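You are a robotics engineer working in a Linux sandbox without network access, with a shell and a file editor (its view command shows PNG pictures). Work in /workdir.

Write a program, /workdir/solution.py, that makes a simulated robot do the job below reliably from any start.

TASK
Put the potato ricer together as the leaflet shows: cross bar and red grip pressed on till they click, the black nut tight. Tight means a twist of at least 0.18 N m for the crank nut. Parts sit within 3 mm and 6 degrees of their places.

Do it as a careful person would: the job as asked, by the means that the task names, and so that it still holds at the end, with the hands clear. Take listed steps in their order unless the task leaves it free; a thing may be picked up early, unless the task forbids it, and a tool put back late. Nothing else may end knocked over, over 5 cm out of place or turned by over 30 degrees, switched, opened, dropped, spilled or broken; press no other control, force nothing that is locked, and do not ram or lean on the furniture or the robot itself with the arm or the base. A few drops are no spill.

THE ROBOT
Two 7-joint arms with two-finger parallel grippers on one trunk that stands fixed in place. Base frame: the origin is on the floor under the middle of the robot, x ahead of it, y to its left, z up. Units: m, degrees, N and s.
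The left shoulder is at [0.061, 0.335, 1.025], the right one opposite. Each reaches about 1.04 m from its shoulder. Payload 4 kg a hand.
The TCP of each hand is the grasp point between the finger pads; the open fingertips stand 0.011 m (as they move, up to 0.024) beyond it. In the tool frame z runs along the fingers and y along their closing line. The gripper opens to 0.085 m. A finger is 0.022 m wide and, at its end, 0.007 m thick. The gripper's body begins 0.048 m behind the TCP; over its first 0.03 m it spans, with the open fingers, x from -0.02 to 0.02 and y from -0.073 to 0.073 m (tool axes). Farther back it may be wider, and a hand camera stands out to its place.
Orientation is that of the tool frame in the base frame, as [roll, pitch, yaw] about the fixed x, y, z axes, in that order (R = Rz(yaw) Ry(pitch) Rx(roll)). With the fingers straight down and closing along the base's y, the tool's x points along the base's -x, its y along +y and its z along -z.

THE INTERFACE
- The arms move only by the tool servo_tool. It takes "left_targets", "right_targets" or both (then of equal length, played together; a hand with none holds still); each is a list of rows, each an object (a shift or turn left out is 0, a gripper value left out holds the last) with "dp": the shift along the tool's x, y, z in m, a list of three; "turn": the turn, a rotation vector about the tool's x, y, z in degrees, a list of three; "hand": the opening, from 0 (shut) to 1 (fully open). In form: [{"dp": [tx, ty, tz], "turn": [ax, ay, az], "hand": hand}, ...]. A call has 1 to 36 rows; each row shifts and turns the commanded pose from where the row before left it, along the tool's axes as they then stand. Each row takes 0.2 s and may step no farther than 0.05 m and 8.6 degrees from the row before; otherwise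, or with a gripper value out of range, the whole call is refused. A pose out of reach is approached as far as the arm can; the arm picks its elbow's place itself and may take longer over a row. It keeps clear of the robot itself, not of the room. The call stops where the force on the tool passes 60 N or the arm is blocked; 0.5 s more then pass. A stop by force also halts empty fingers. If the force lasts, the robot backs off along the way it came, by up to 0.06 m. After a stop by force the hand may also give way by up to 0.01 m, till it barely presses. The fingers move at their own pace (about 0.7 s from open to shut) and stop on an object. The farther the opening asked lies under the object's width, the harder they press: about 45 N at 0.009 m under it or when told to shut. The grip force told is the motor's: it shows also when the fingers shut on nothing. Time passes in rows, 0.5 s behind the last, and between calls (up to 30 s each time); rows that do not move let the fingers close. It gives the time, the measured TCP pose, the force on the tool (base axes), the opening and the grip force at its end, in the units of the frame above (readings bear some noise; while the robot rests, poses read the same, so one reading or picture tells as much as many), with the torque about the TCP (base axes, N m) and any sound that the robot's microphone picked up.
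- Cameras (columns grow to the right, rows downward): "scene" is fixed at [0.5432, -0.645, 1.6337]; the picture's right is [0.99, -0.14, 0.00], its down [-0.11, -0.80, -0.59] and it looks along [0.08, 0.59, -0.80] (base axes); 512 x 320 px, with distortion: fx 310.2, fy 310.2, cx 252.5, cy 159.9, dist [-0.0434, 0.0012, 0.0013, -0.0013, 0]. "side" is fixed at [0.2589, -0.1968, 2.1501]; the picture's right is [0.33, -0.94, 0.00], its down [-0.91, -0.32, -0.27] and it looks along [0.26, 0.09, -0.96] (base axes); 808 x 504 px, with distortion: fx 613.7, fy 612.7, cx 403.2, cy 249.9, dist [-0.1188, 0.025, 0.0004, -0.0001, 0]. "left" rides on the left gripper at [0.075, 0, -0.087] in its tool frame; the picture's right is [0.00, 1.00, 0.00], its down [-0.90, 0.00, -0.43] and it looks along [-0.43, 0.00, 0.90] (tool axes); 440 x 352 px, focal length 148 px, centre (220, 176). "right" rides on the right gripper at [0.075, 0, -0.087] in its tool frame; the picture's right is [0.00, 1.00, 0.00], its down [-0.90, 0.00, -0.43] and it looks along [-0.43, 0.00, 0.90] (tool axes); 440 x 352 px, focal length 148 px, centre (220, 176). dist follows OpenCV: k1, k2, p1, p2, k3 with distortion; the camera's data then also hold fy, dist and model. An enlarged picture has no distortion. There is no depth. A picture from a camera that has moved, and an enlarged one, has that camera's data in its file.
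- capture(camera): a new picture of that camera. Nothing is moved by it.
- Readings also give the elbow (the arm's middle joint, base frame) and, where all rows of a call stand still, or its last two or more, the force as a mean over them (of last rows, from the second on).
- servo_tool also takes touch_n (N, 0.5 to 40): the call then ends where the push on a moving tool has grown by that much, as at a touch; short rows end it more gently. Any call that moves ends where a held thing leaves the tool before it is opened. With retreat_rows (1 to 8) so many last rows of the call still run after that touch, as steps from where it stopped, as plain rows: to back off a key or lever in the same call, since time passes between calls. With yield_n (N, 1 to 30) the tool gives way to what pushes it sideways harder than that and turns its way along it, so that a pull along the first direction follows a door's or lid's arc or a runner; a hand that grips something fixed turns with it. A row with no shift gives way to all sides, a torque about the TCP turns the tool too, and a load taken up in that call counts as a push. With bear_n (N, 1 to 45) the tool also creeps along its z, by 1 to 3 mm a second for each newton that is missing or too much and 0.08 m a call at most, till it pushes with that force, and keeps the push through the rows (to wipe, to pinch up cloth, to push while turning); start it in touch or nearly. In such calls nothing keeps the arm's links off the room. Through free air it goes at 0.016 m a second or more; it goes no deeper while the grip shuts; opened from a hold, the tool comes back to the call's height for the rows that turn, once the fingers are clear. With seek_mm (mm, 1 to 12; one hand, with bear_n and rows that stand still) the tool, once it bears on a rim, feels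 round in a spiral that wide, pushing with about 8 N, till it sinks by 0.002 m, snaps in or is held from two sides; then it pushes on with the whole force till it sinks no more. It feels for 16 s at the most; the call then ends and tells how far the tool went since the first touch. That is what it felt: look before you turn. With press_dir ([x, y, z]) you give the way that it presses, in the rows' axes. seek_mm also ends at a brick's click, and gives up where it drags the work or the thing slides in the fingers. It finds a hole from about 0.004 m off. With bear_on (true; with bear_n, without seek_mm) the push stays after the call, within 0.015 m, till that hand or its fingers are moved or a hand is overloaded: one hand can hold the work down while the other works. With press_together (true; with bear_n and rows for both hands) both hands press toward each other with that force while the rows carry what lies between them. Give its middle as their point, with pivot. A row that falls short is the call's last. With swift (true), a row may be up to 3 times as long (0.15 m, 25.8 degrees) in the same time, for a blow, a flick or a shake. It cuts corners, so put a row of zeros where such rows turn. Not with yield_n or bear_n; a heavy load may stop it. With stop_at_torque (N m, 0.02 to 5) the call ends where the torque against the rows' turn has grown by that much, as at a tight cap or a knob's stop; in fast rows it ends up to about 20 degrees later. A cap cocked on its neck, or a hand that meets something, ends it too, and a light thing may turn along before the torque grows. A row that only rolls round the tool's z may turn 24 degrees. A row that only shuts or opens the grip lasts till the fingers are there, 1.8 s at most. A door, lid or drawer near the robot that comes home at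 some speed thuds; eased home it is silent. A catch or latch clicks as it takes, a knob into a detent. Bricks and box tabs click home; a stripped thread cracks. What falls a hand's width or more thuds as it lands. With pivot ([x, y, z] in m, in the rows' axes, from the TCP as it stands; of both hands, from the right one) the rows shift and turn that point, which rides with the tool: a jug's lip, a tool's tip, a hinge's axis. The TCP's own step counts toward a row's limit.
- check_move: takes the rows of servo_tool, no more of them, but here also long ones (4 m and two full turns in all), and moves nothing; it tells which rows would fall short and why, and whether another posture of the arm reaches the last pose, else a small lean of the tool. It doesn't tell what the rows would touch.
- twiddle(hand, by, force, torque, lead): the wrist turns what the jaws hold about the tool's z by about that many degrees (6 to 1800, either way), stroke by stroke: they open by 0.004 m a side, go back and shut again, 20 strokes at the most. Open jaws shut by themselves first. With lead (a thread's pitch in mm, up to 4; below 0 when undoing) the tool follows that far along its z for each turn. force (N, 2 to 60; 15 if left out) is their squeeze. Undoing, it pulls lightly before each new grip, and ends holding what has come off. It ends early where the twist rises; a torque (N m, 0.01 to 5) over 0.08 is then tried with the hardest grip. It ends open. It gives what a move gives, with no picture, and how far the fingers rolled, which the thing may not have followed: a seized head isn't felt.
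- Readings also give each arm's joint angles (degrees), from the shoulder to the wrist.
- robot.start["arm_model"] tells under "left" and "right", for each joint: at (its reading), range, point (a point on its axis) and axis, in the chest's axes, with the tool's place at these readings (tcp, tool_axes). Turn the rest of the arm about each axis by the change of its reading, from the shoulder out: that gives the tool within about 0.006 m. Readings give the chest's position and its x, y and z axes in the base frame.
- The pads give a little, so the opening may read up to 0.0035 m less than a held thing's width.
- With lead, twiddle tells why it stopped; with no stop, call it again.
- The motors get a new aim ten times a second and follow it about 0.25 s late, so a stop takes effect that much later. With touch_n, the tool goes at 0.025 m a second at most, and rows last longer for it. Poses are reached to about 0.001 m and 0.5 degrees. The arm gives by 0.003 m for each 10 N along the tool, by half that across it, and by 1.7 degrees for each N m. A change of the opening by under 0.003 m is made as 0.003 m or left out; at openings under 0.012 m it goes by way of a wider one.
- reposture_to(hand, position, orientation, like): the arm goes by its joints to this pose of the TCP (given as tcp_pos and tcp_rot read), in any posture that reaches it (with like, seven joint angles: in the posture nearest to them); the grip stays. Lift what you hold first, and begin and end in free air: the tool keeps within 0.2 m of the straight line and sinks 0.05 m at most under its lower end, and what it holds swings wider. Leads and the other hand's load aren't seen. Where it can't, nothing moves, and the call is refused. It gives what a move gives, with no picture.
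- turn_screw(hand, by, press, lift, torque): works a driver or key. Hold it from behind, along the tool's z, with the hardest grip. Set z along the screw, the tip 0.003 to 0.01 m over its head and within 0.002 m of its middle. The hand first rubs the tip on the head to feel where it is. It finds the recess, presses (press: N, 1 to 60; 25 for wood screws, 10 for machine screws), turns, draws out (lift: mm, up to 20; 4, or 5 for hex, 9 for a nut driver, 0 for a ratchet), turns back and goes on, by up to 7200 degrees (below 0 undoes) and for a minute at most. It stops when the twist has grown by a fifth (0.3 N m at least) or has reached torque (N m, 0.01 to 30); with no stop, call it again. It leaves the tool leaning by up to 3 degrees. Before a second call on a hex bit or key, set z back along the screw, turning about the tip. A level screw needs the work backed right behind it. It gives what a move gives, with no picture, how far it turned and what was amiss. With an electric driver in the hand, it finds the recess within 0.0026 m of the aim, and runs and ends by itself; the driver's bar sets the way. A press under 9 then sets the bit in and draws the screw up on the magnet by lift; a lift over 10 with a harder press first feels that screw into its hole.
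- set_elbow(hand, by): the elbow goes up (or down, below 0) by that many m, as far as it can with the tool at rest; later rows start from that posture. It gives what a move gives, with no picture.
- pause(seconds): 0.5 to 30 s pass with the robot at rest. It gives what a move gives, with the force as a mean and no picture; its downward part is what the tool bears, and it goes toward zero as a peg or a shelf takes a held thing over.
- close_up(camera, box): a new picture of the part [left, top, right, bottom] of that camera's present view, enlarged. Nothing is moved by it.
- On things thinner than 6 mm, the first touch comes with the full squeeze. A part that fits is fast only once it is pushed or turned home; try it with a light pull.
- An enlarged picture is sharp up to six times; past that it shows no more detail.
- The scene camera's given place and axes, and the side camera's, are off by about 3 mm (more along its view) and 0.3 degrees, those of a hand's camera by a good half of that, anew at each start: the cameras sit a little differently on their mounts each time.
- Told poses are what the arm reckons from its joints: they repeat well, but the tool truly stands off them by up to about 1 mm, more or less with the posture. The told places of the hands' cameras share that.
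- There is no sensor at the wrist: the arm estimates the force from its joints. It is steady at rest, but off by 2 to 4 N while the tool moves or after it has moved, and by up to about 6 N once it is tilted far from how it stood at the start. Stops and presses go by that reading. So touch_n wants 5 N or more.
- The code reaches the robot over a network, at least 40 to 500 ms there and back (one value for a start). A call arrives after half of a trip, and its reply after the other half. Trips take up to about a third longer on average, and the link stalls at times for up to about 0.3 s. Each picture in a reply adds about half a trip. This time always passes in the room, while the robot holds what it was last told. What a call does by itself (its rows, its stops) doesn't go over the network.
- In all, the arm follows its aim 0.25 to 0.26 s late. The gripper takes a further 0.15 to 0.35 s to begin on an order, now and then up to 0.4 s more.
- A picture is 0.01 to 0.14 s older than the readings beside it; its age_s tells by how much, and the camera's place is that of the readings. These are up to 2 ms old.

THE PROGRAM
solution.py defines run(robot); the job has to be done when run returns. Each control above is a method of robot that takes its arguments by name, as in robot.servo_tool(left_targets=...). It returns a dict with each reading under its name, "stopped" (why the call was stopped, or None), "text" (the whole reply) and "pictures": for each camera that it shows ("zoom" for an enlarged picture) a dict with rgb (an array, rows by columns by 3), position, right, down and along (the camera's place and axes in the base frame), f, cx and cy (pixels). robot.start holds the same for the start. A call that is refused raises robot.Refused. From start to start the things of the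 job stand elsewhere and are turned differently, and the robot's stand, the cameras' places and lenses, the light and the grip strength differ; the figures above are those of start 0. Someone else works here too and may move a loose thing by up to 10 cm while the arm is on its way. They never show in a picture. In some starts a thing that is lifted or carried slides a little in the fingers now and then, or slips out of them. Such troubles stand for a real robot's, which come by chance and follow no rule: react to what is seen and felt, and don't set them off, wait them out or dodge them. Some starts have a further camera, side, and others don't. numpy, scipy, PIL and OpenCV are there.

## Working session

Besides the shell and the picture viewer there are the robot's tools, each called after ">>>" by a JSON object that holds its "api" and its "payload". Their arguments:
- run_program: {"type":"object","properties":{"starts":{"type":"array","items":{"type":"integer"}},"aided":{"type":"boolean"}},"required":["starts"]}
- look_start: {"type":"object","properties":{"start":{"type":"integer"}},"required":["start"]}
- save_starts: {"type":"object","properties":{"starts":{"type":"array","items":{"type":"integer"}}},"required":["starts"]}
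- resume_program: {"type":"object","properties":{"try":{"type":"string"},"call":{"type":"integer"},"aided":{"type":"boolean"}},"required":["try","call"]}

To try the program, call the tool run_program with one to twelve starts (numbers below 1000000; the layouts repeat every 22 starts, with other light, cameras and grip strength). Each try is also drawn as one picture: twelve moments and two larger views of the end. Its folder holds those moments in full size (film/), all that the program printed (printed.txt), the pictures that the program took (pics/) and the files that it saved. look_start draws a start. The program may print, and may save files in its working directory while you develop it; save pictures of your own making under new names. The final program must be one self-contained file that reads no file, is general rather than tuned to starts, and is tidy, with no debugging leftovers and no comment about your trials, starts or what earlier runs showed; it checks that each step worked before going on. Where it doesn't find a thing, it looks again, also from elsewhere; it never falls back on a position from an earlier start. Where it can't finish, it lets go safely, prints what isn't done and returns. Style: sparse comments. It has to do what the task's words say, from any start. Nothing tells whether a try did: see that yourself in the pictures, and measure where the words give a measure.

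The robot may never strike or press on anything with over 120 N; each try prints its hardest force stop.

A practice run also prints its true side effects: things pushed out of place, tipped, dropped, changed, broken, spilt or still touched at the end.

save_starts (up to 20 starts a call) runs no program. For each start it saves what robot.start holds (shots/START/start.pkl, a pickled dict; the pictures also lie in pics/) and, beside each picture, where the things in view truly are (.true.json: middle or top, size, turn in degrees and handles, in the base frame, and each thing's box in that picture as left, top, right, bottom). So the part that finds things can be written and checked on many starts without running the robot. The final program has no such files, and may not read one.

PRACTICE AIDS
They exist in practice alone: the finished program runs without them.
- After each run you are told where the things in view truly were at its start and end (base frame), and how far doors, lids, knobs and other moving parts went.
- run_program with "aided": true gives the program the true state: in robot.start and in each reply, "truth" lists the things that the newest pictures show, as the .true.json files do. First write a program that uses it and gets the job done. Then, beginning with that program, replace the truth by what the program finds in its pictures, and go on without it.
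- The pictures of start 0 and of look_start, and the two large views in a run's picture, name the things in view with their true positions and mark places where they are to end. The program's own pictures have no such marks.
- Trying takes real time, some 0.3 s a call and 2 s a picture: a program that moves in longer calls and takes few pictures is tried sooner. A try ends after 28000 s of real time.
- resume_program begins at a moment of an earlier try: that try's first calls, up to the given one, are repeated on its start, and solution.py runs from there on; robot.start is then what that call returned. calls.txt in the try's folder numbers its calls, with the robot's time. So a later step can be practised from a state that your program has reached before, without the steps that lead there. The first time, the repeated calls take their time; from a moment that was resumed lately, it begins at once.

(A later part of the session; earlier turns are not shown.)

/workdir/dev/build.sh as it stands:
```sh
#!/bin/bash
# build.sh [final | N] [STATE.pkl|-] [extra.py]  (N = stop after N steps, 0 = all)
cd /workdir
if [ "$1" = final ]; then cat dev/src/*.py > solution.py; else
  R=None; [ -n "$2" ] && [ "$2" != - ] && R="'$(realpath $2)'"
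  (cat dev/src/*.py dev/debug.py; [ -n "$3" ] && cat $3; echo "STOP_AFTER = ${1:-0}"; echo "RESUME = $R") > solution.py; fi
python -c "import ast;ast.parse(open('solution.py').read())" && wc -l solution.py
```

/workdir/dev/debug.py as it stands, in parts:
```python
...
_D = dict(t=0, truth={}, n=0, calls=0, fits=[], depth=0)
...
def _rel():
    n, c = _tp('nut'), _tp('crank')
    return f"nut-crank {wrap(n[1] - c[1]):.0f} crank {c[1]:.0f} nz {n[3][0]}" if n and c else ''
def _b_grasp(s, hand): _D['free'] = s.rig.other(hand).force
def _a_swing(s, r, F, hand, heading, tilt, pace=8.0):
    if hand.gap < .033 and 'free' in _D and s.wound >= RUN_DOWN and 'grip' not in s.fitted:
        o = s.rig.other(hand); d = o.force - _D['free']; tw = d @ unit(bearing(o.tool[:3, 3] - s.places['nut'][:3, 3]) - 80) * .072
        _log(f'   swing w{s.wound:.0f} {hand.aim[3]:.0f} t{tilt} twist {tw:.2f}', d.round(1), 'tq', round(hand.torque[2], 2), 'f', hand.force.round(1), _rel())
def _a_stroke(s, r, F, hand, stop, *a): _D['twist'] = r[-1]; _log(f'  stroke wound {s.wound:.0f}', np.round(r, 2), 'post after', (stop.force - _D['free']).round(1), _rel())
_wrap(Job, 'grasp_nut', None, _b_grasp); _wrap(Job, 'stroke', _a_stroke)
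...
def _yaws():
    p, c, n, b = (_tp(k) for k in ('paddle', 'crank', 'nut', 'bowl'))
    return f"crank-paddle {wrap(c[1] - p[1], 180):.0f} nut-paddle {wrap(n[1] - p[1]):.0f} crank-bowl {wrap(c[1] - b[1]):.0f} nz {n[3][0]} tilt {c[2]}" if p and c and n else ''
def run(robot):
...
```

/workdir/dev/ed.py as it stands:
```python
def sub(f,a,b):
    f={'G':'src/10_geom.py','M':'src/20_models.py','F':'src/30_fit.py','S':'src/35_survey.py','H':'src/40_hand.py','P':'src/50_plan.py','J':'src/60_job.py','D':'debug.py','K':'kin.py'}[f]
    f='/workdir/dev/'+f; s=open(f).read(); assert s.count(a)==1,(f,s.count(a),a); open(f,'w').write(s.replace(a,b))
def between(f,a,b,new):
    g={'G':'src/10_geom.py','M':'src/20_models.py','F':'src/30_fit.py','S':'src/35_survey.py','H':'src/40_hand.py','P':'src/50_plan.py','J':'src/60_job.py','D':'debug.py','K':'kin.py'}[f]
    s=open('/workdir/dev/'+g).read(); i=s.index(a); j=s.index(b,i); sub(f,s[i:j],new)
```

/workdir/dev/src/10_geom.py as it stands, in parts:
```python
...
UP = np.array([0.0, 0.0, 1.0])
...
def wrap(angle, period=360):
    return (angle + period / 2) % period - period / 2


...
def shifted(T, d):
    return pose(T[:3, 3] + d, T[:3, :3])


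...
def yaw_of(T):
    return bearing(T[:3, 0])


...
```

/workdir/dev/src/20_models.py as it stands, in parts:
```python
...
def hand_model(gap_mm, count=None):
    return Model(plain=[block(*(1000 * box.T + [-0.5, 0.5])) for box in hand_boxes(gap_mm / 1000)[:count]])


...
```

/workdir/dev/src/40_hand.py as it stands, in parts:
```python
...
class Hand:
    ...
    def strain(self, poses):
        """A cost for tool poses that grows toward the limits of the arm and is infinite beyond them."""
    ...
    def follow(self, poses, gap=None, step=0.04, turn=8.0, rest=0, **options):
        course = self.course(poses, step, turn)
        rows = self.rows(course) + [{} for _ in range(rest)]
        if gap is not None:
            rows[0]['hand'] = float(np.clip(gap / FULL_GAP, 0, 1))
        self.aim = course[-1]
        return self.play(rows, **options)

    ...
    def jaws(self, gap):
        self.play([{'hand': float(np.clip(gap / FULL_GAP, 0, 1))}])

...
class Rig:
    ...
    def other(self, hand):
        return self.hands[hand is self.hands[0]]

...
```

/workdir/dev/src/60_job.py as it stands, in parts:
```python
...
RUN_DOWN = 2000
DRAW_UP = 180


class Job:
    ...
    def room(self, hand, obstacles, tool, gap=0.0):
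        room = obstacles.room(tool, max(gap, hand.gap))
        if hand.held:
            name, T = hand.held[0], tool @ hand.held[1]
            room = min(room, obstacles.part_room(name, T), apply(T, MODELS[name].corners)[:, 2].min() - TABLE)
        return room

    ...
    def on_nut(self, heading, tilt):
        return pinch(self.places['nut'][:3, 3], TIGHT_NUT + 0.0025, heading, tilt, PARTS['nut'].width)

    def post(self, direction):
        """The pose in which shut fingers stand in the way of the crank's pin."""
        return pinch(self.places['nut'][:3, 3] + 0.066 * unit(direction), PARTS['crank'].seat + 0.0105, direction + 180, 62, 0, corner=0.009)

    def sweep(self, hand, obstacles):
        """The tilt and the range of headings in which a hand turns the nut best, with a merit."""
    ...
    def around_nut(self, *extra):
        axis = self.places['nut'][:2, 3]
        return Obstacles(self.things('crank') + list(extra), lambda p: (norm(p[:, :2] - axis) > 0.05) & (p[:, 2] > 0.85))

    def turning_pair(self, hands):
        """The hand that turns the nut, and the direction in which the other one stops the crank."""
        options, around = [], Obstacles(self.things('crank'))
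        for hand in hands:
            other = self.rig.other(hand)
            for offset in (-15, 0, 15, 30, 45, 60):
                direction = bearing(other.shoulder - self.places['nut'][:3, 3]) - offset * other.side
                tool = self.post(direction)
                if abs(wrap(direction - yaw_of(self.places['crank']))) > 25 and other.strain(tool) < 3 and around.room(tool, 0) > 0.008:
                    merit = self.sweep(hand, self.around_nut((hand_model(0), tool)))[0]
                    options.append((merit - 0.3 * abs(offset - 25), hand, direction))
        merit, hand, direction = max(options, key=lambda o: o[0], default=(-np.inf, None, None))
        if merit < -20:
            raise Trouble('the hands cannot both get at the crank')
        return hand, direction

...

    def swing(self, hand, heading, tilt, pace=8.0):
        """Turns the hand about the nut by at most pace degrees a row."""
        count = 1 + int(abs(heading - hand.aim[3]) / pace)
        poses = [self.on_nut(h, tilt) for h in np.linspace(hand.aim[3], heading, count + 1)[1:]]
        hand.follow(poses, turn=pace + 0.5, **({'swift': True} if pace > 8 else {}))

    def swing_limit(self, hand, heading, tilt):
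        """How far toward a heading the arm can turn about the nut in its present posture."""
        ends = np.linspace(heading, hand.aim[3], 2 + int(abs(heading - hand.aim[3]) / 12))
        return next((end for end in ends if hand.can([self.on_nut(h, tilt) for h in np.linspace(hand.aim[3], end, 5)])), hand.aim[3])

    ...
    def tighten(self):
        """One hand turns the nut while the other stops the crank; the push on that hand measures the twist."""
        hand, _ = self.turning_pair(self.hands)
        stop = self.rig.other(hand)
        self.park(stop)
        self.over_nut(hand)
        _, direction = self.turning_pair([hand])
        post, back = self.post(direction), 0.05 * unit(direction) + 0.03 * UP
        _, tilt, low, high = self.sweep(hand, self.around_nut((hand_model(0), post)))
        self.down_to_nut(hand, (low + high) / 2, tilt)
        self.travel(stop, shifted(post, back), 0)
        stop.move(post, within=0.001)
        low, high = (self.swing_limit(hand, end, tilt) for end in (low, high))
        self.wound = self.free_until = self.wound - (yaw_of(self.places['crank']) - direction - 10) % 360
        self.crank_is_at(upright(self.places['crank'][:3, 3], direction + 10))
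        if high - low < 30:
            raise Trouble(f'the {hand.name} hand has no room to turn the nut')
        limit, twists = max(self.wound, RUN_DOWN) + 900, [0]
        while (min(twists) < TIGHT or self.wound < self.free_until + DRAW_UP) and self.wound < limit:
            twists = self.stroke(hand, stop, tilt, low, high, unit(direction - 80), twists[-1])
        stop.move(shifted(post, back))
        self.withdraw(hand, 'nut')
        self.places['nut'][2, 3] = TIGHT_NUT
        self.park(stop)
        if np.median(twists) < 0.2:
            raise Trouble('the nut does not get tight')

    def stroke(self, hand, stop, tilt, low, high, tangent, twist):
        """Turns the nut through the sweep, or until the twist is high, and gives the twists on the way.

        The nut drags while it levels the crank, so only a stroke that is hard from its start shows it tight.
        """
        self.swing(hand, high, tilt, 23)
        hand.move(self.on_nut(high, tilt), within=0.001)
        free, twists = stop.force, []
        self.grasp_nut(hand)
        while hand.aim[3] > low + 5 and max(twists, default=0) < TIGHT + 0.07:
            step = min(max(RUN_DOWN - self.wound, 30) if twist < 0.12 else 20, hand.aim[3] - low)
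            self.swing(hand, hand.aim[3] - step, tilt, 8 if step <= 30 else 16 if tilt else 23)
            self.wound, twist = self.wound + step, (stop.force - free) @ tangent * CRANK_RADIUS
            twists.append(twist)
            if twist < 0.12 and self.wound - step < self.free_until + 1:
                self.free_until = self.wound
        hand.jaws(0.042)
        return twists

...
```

>>> {"api": "resume_program", "payload": {"try": "030_start27", "call": 257, "aided": true}}

```text
start 27: the program ran to its end; ended at 412 s after 29 calls; force stops 0; side effects: none; picture: runs/034_start27/film.png
truly, at the start (base frame, m): ricer bowl middle [0.656, -0.003, 0.792], turned -87.0 degrees; sieve disc middle [0.561, -0.284, 0.751], turned -91.0 degrees; pressing paddle middle [0.723, -0.273, 0.794], turned 85.0 degrees; coil spring middle [0.671, -0.411, 0.76], turned -143.0 degrees; crank arm middle [0.74, 0.333, 0.754], turned -139.0 degrees; cross bar middle [0.62, 0.207, 0.752], turned -14.0 degrees; crank nut middle [0.81, -0.111, 0.749], turned 107.0 degrees; crank grip middle [0.572, 0.315, 0.753], turned -87.0 degrees
truly, at the end (base frame, m): ricer bowl middle [0.654, -0.006, 0.792], turned -89.0 degrees; sieve disc middle [0.664, -0.056, 0.781], turned -64.0 degrees; pressing paddle middle [0.664, -0.055, 0.827], turned 120.0 degrees; coil spring middle [0.664, -0.055, 0.821], turned -141.0 degrees; crank arm middle [0.645, -0.028, 0.873], turned 125.0 degrees; cross bar middle [0.664, -0.056, 0.845], turned -89.0 degrees; crank nut middle [0.664, -0.055, 0.88], turned -136.0 degrees; crank grip middle [0.572, 0.315, 0.753], turned -87.0 degrees; potato ricer leaflet middle [0.982, -0.18, 0.873], turned -99.0 degrees
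5 33 -141 tw 0.0 tq 0.11 12.4 | 5 14 -141 tw -0.09 tq 0.07 11.2 | 5 -5 -142 tw -0.12 tq 0.09 9.5 | 5 -25 -142 tw -0.12 tq 0.05 10.9 | 5 -44 -143 tw -0.12 tq 0.1 9.8 | 5 -64 -143 tw -0.12 tq 0.09 9.7 | 5 -80 -147 tw -0.09 tq 0.01 10.6 | 5 -100 -147 tw -0.02 tq -0.02 9.6 | 5 -119 -148 tw 0.16 tq 0.04 9.5 | 5 -138 -148 tw 0.1 tq 0.21 9.3 | 5 -138 -148 tw 0.08 tq 0.17 1.1 | [396] crank-paddle 6 nut-paddle -138 crank-bowl -146 nz 0.871 tilt 0
6 -138 -146 tw -0.0 tq 0.05 0.4 | 5 -168 -151 tw 0.14 tq 0.3 0.4 | 5 167 -153 tw 0.28 tq 0.33 0.3 | 6 135 -154 tw 0.34 tq 0.3 1.7 | 5 104 -156 tw 0.53 tq 0.63 1.4 | 5 104 -156 tw 0.51 tq 0.59 1.3 | [412] crank-paddle 5 nut-paddle 104 crank-bowl -146 nz 0.871 tilt 0
```

```bash
cd /workdir
cd dev; cat > e_tmp.py <<'EOF'
from ed import *
sub('J','''DRAW_UP = 180
''','''DRAW_UP = 180
PRESS = 0.008
''')
sub('J','''                tool = self.post(direction)
                if abs(wrap(direction - yaw_of(self.places['crank']))) > 25 and other.strain(tool) < 3 and around.room(tool, 0) > 0.008:
                    merit = self.sweep(hand, self.around_nut((hand_model(0), tool)))[0]
                    options.append((merit - 0.3 * abs(offset - 25), hand, direction))
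''','''                tool, ahead = self.post(direction), (yaw_of(self.places['crank']) - direction) % 360
                if 25 < ahead < 335 and other.strain(tool) < 3 and around.room(tool, 0) > 0.008:
                    merit = self.sweep(hand, self.around_nut((hand_model(0), tool)))[0]
                    options.append((merit - 0.3 * abs(offset - 25) - 2 * max(70 - ahead, 0), hand, direction))
''')
sub('J','''        merit, hand, direction = max(options, key=lambda o: o[0], default=(-np.inf, None, None))
        if merit < -20:''','''        merit, hand, direction = max(options, key=lambda o: o[0], default=(-np.inf, None, None))
        if merit == -np.inf:''')
between('J','    def swing(self','    def swing_limit','''    def swing(self, hand, heading, tilt, pace=8.0, press=0.0):
        """Turns the hand about the nut by at most pace degrees a row, aiming lower than the nut by press."""
        count = int(np.ceil(abs(heading - hand.aim[3]) / pace))
        poses = [self.on_nut(h, tilt) for h in np.linspace(hand.aim[3], heading, count + 1)]
        poses = [shifted(T, press * (T[:3, 2] - UP) / 2) for T in poses]
        hand.follow(poses, turn=pace + 0.5, **({'swift': True} if pace > 8 else {}))

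''')
sub('J','''        The nut drags while it levels the crank, so only a stroke that is hard from its start shows it tight.
''','''        While the nut runs free, the hand presses on it: that brakes the paddle, so the crank gets clamped
        square on its drive. The nut may drag as it seats, so only a stroke that is hard from its start shows it tight.
''')
sub('J','''        free, twists = stop.force, []
''','''        free, twists, press = stop.force, [], PRESS * (twist < 0.12)
''')
sub('J','8 if step <= 30 else 16 if tilt else 23)','8 if step <= 30 else 16 if tilt else 23, press)')
sub('J','''                self.free_until = self.wound
        hand.jaws(0.042)''','''                self.free_until = self.wound
        if press:
            self.swing(hand, hand.aim[3], tilt)
        hand.jaws(0.042)''')
sub('D','def _a_swing(s, r, F, hand, heading, tilt, pace=8.0):','def _a_swing(s, r, F, hand, heading, tilt, pace=8.0, press=0):\n    if press: _D["pf"] = hand.force')
sub('D','''(stop.force - _D['free']).round(1), _rel())''','''(stop.force - _D['free']).round(1), _D.pop('pf', ''), _yaws())''')
sub('D',"hand.force.round(1), _rel())","hand.force.round(1), _yaws())")
sub('D',"""f"crank-paddle {wrap(c[1] - p[1], 180):.0f} nut-paddle {wrap(n[1] - p[1]):.0f} crank-bowl {wrap(c[1] - b[1]):.0f} nz {n[3][0]} tilt {c[2]}" if""","""f"c-p {wrap(c[1] - p[1], 180):.0f} n-p {wrap(n[1] - p[1]):.0f} c-b {wrap(c[1] - b[1]):.0f} n {n[0][:2]} {n[3][0]} tilt {c[2]}" if""")
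EOF
python e_tmp.py; cd ..; dev/build.sh 8 runs/030_start27/state_7_201.pkl
```

```text
1939 solution.py
```

>>> {"api": "resume_program", "payload": {"try": "030_start27", "call": 201, "aided": true}}

```text
start 27: the program ran to its end; ended at 451 s after 105 calls; force stops 0; side effects: none; picture: runs/035_start27/film.png
truly, at the start (base frame, m): ricer bowl middle [0.656, -0.003, 0.792], turned -87.0 degrees; sieve disc middle [0.561, -0.284, 0.751], turned -91.0 degrees; pressing paddle middle [0.723, -0.273, 0.794], turned 85.0 degrees; coil spring middle [0.671, -0.411, 0.76], turned -143.0 degrees; crank arm middle [0.74, 0.333, 0.754], turned -139.0 degrees; cross bar middle [0.62, 0.207, 0.752], turned -14.0 degrees; crank nut middle [0.81, -0.111, 0.749], turned 107.0 degrees; crank grip middle [0.572, 0.315, 0.753], turned -87.0 degrees
truly, at the end (base frame, m): ricer bowl middle [0.655, -0.005, 0.792], turned -88.0 degrees; sieve disc middle [0.665, -0.055, 0.781], turned -64.0 degrees; pressing paddle middle [0.666, -0.054, 0.827], turned 101.0 degrees; coil spring middle [0.665, -0.055, 0.822], turned -160.0 degrees; crank arm middle [0.659, -0.022, 0.873], turned 101.0 degrees; cross bar middle [0.665, -0.055, 0.845], turned -89.0 degrees; crank nut middle [0.666, -0.054, 0.88], turned -170.0 degrees; crank grip middle [0.572, 0.315, 0.753], turned -87.0 degrees
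[447] The potato ricer is put together.
[451] c-p 0 n-p 89 c-b -171 n [ 0.666 -0.054] 0.871 tilt 0 clicks 1 twist 0.86 cpu 3
```

```bash
cd /workdir; sed -e 's/(//g; s/)//g' runs/035_start27/log.txt | cut -c1-165
```

```text
[0|201] STEP 7 None
[0|201] pair right 87
[251|205]   bowl moved 2.2 score 0.39 err [-3.7 -1.8] yaw -0.5 tilt 0.0/0 z [0.74, 0.844]
[251|206]   crank 0.45 0.43 ends [0.45, 0.22, 0.18, 0.12] err [ 2.  -2.8  3. ] yaw 0.2 tilt 0.0/5 z [0.852, 0.888]
[251|206]   nut right 0.32 err [-0.8 -0.6 -0. ] yaw -106.5 tilt 0.0/0 z [0.877, 0.895] crank 146.2 err [ 2.  -2.8  3. ] yaw 0.2 tilt 0.0/5 z [0.852, 0.888]
[251|206] pair right 87
[276|222]   stroke wound 211 [0.11] post after [1.4 1.5 0.2] [ 1.7 -0.3  9.5] c-p 0 n-p 19 c-b -127 n [ 0.665 -0.054] 0.876 tilt 5
[293|228]   stroke wound 471 [-0.03] post after [-0.4 -0.2 -0.2] [1.2 1.2 9.9] c-p 0 n-p 124 c-b -132 n [ 0.666 -0.055] 0.875 tilt 5
[308|234]   stroke wound 731 [0.06] post after [-1.2  1.2 -0.1] [ 0.7  1.4 10.7] c-p 0 n-p -135 c-b -133 n [ 0.665 -0.054] 0.874 tilt 5
[323|241]   stroke wound 991 [-0.06] post after [-0.8 -0.7  0. ] [0.6 0.7 9.7] c-p 0 n-p -30 c-b -137 n [ 0.666 -0.054] 0.874 tilt 5
[339|247]   stroke wound 1251 [-0.09] post after [-1.4  0.6 -0.9] [0.9 0.4 9.7] c-p -1 n-p 72 c-b -139 n [ 0.666 -0.055] 0.873 tilt 5
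[355|253]   stroke wound 1511 [-0.01] post after [-0.3  0.1 -0.2] [ 0.9 -0.1  9.5] c-p 0 n-p 174 c-b -140 n [ 0.666 -0.055] 0.872 tilt 5
[371|259]   stroke wound 1771 [-0.09] post after [-1.3 -0.6  1.3] [ 2.2 -0.1 10.9] c-p 0 n-p -81 c-b -145 n [ 0.666 -0.055] 0.872 tilt 4
[387|266]    swing w2000 -104 t7 twist -0.06 [-0.9  0.2  2.8] tq 0.03 f [1.1 1.1 9. ] c-p 0 n-p 25 c-b -150 n [ 0.666 -0.055] 0.871 tilt 2
[387|267]    swing w2030 -104 t7 twist -0.06 [-0.9  0.2  2.9] tq 0.04 f [1.4 1.1 0.1] c-p 0 n-p 25 c-b -150 n [ 0.666 -0.055] 0.871 tilt 1
[389|268]   stroke wound 2030 [-0.05 -0.06] post after [-0.9  0.2  2.8] [1.1 1.1 9. ] c-p 0 n-p 25 c-b -150 n [ 0.666 -0.055] 0.871 tilt 1
[399|273]    swing w2030 125 t7 twist 0.11 [ 1.6 -0.3  0.2] tq 0.01 f [-3.2 -1.1 11.8] c-p 0 n-p -4 c-b -150 n [ 0.667 -0.055] 0.871 tilt 1
[401|274]    swing w2060 95 t7 twist 0.06 [0.7 0.6 0.7] tq 0.01 f [ 0.1 -0.8  9.9] c-p 0 n-p -34 c-b -150 n [ 0.667 -0.055] 0.871 tilt 0
[402|275]    swing w2090 65 t7 twist 0.06 [0.8 0.6 0.7] tq 0.04 f [ 0.7 -1.1  8.6] c-p -1 n-p -64 c-b -151 n [ 0.666 -0.055] 0.871 tilt 0
[404|276]    swing w2120 35 t7 twist 0.07 [0.9 0.6 0.8] tq 0.08 f [0.2 0.5 8.4] c-p 0 n-p -77 c-b -167 n [ 0.667 -0.054] 0.871 tilt 0
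[405|277]    swing w2150 5 t7 twist 0.21 [ 2.7  1.5 -0.1] tq 0.01 f [-0.6 -0.9  8.6] c-p -1 n-p -104 c-b -171 n [ 0.667 -0.055] 0.87 tilt 0
[407|278]    swing w2180 -15 t7 twist 0.29 [ 3.8  1.8 -0.2] tq 0.11 f [-1.5  1.2 10.2] c-p -1 n-p -123 c-b -171 n [ 0.667 -0.055] 0.87 tilt 0
[408|279]    swing w2200 -35 t7 twist 0.25 [ 3.4  0.9 -0.9] tq 0.08 f [ 0.4 -1.6 11.5] c-p 0 n-p -142 c-b -171 n [ 0.666 -0.055] 0.87 tilt 0
[410|280]    swing w2220 -55 t7 twist 0.31 [ 4.3  0.5 -1.1] tq 0.28 f [-1.5 -1.8  9. ] c-p 0 n-p -162 c-b -171 n [ 0.666 -0.055] 0.87 tilt 0
[411|281]    swing w2240 -75 t7 twist 0.32 [4.4 0.1 0.2] tq 0.08 f [-1.2 -0.4 11. ] c-p 0 n-p -179 c-b -172 n [ 0.666 -0.054] 0.87 tilt 0
[412|282]    swing w2260 -95 t7 twist 0.38 [ 5.2  0.6 -0.6] tq 0.2 f [-2.8  0.1 10.4] c-p 0 n-p 166 c-b -173 n [ 0.666 -0.054] 0.87 tilt 0
[413|283]    swing w2280 -95 t7 twist 0.32 [4.3 2.  0.1] tq 0.15 f [-1.5  0.1  0.9] c-p 0 n-p 165 c-b -173 n [ 0.665 -0.054] 0.87 tilt 0
[414|284]   stroke wound 2280 [0.11 0.06 0.06 0.07 0.21 0.29 0.25 0.31 0.32 0.38] post after [ 1.5  0.1 -1.3] [-2.8  0.1 10.4] c-p 0 n-p 166 c-b -171 n [ 0.665 -0.05
[423|288]    swing w2280 135 t7 twist 0.24 [ 3.4 -0.6  1.3] tq 0.36 f [-0.2 -0.4  1.9] c-p 0 n-p 150 c-b -175 n [ 0.665 -0.054] 0.87 tilt 0
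[424|289]    swing w2300 115 t7 twist 0.29 [ 4.1 -0.1  1.2] tq 0.46 f [-1.5 -0.1  1.5] c-p 0 n-p 131 c-b -176 n [ 0.664 -0.054] 0.87 tilt 0
[426|290]    swing w2320 95 t7 twist 0.36 [ 5.1 -0.4  1.4] tq 0.66 f [-0.4  1.2  1.1] c-p 1 n-p 112 c-b -176 n [ 0.664 -0.054] 0.87 tilt 0
[427|291]   stroke wound 2340 [0.24 0.29 0.36] post after [0.6 2.7 2. ]  c-p 1 n-p 112 c-b -171 n [ 0.665 -0.054] 0.871 tilt 0
[432|295]    swing w2340 135 t7 twist 0.26 [ 3.8 -2.6 -1.6] tq 0.49 f [0.7 1.4 1. ] c-p 0 n-p 112 c-b -176 n [ 0.664 -0.054] 0.87 tilt 1
[434|296]    swing w2360 115 t7 twist 0.36 [ 5.2 -2.8 -1.4] tq 0.59 f [-2.3 -0.7 -0.3] c-p 0 n-p 96 c-b -178 n [ 0.663 -0.053] 0.87 tilt 1
[435|297]   stroke wound 2380 [0.25 0.35] post after [-2.8 -2.8  0.1]  c-p 0 n-p 96 c-b -171 n [ 0.666 -0.055] 0.871 tilt 0
[440|301]    swing w2380 135 t7 twist 0.86 [11.8  2.   0.1] tq 0.61 f [-1.2  0.7  1.2] c-p 1 n-p 89 c-b -178 n [ 0.663 -0.054] 0.87 tilt 1
[442|302]   stroke wound 2400 [0.86] post after [ 2.4  0.1 -1. ]  c-p 0 n-p 89 c-b -171 n [ 0.666 -0.054] 0.871 tilt 0
[447|305] !! The potato ricer is put together. [-12.   4.  -9. 100.  -0.  54.   3.] [ 14.  63. -37.  28.  25.  96. 104.]
[451|306] !! c-p 0 n-p 89 c-b -171 n [ 0.666 -0.054] 0.871 tilt 0 clicks 1 twist 0.86 cpu 3 [-12.   4.  -9. 100.  -0.  54.   3.] [-22.   5. -19. 100.   1.  54.   2.]
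```

```bash
cd /workdir; ls dev dev/src; wc -l dev/src/*
```

```text
dev:
an.py
base0.py
base1.py
build.sh
debug.py
e1.py
e10.py
e11.py
e12.py
e2.py
e3.py
e4.py
e5.py
e6.py
e7.py
e8.py
e9.py
e_tmp.py
ed.py
kin.py
lay.py
lg.sh
lib.py
m.png
m1.png
m2.png
mont.py
moved.py
p1.py
src
src_v1
sv.py
svset.pkl
svset.py
svt.py
t1.py
t10.py
t2.py
t3.py
t4.py
t5.py
t6.py
t7.py
t8.py
t9.py
tools.py
x1.py
z.sh

dev/src:
10_geom.py
20_models.py
30_fit.py
35_survey.py
40_hand.py
50_plan.py
60_job.py
   99 dev/src/10_geom.py
  215 dev/src/20_models.py
  148 dev/src/30_fit.py
  158 dev/src/35_survey.py
  233 dev/src/40_hand.py
  226 dev/src/50_plan.py
  712 dev/src/60_job.py
 1791 total
```

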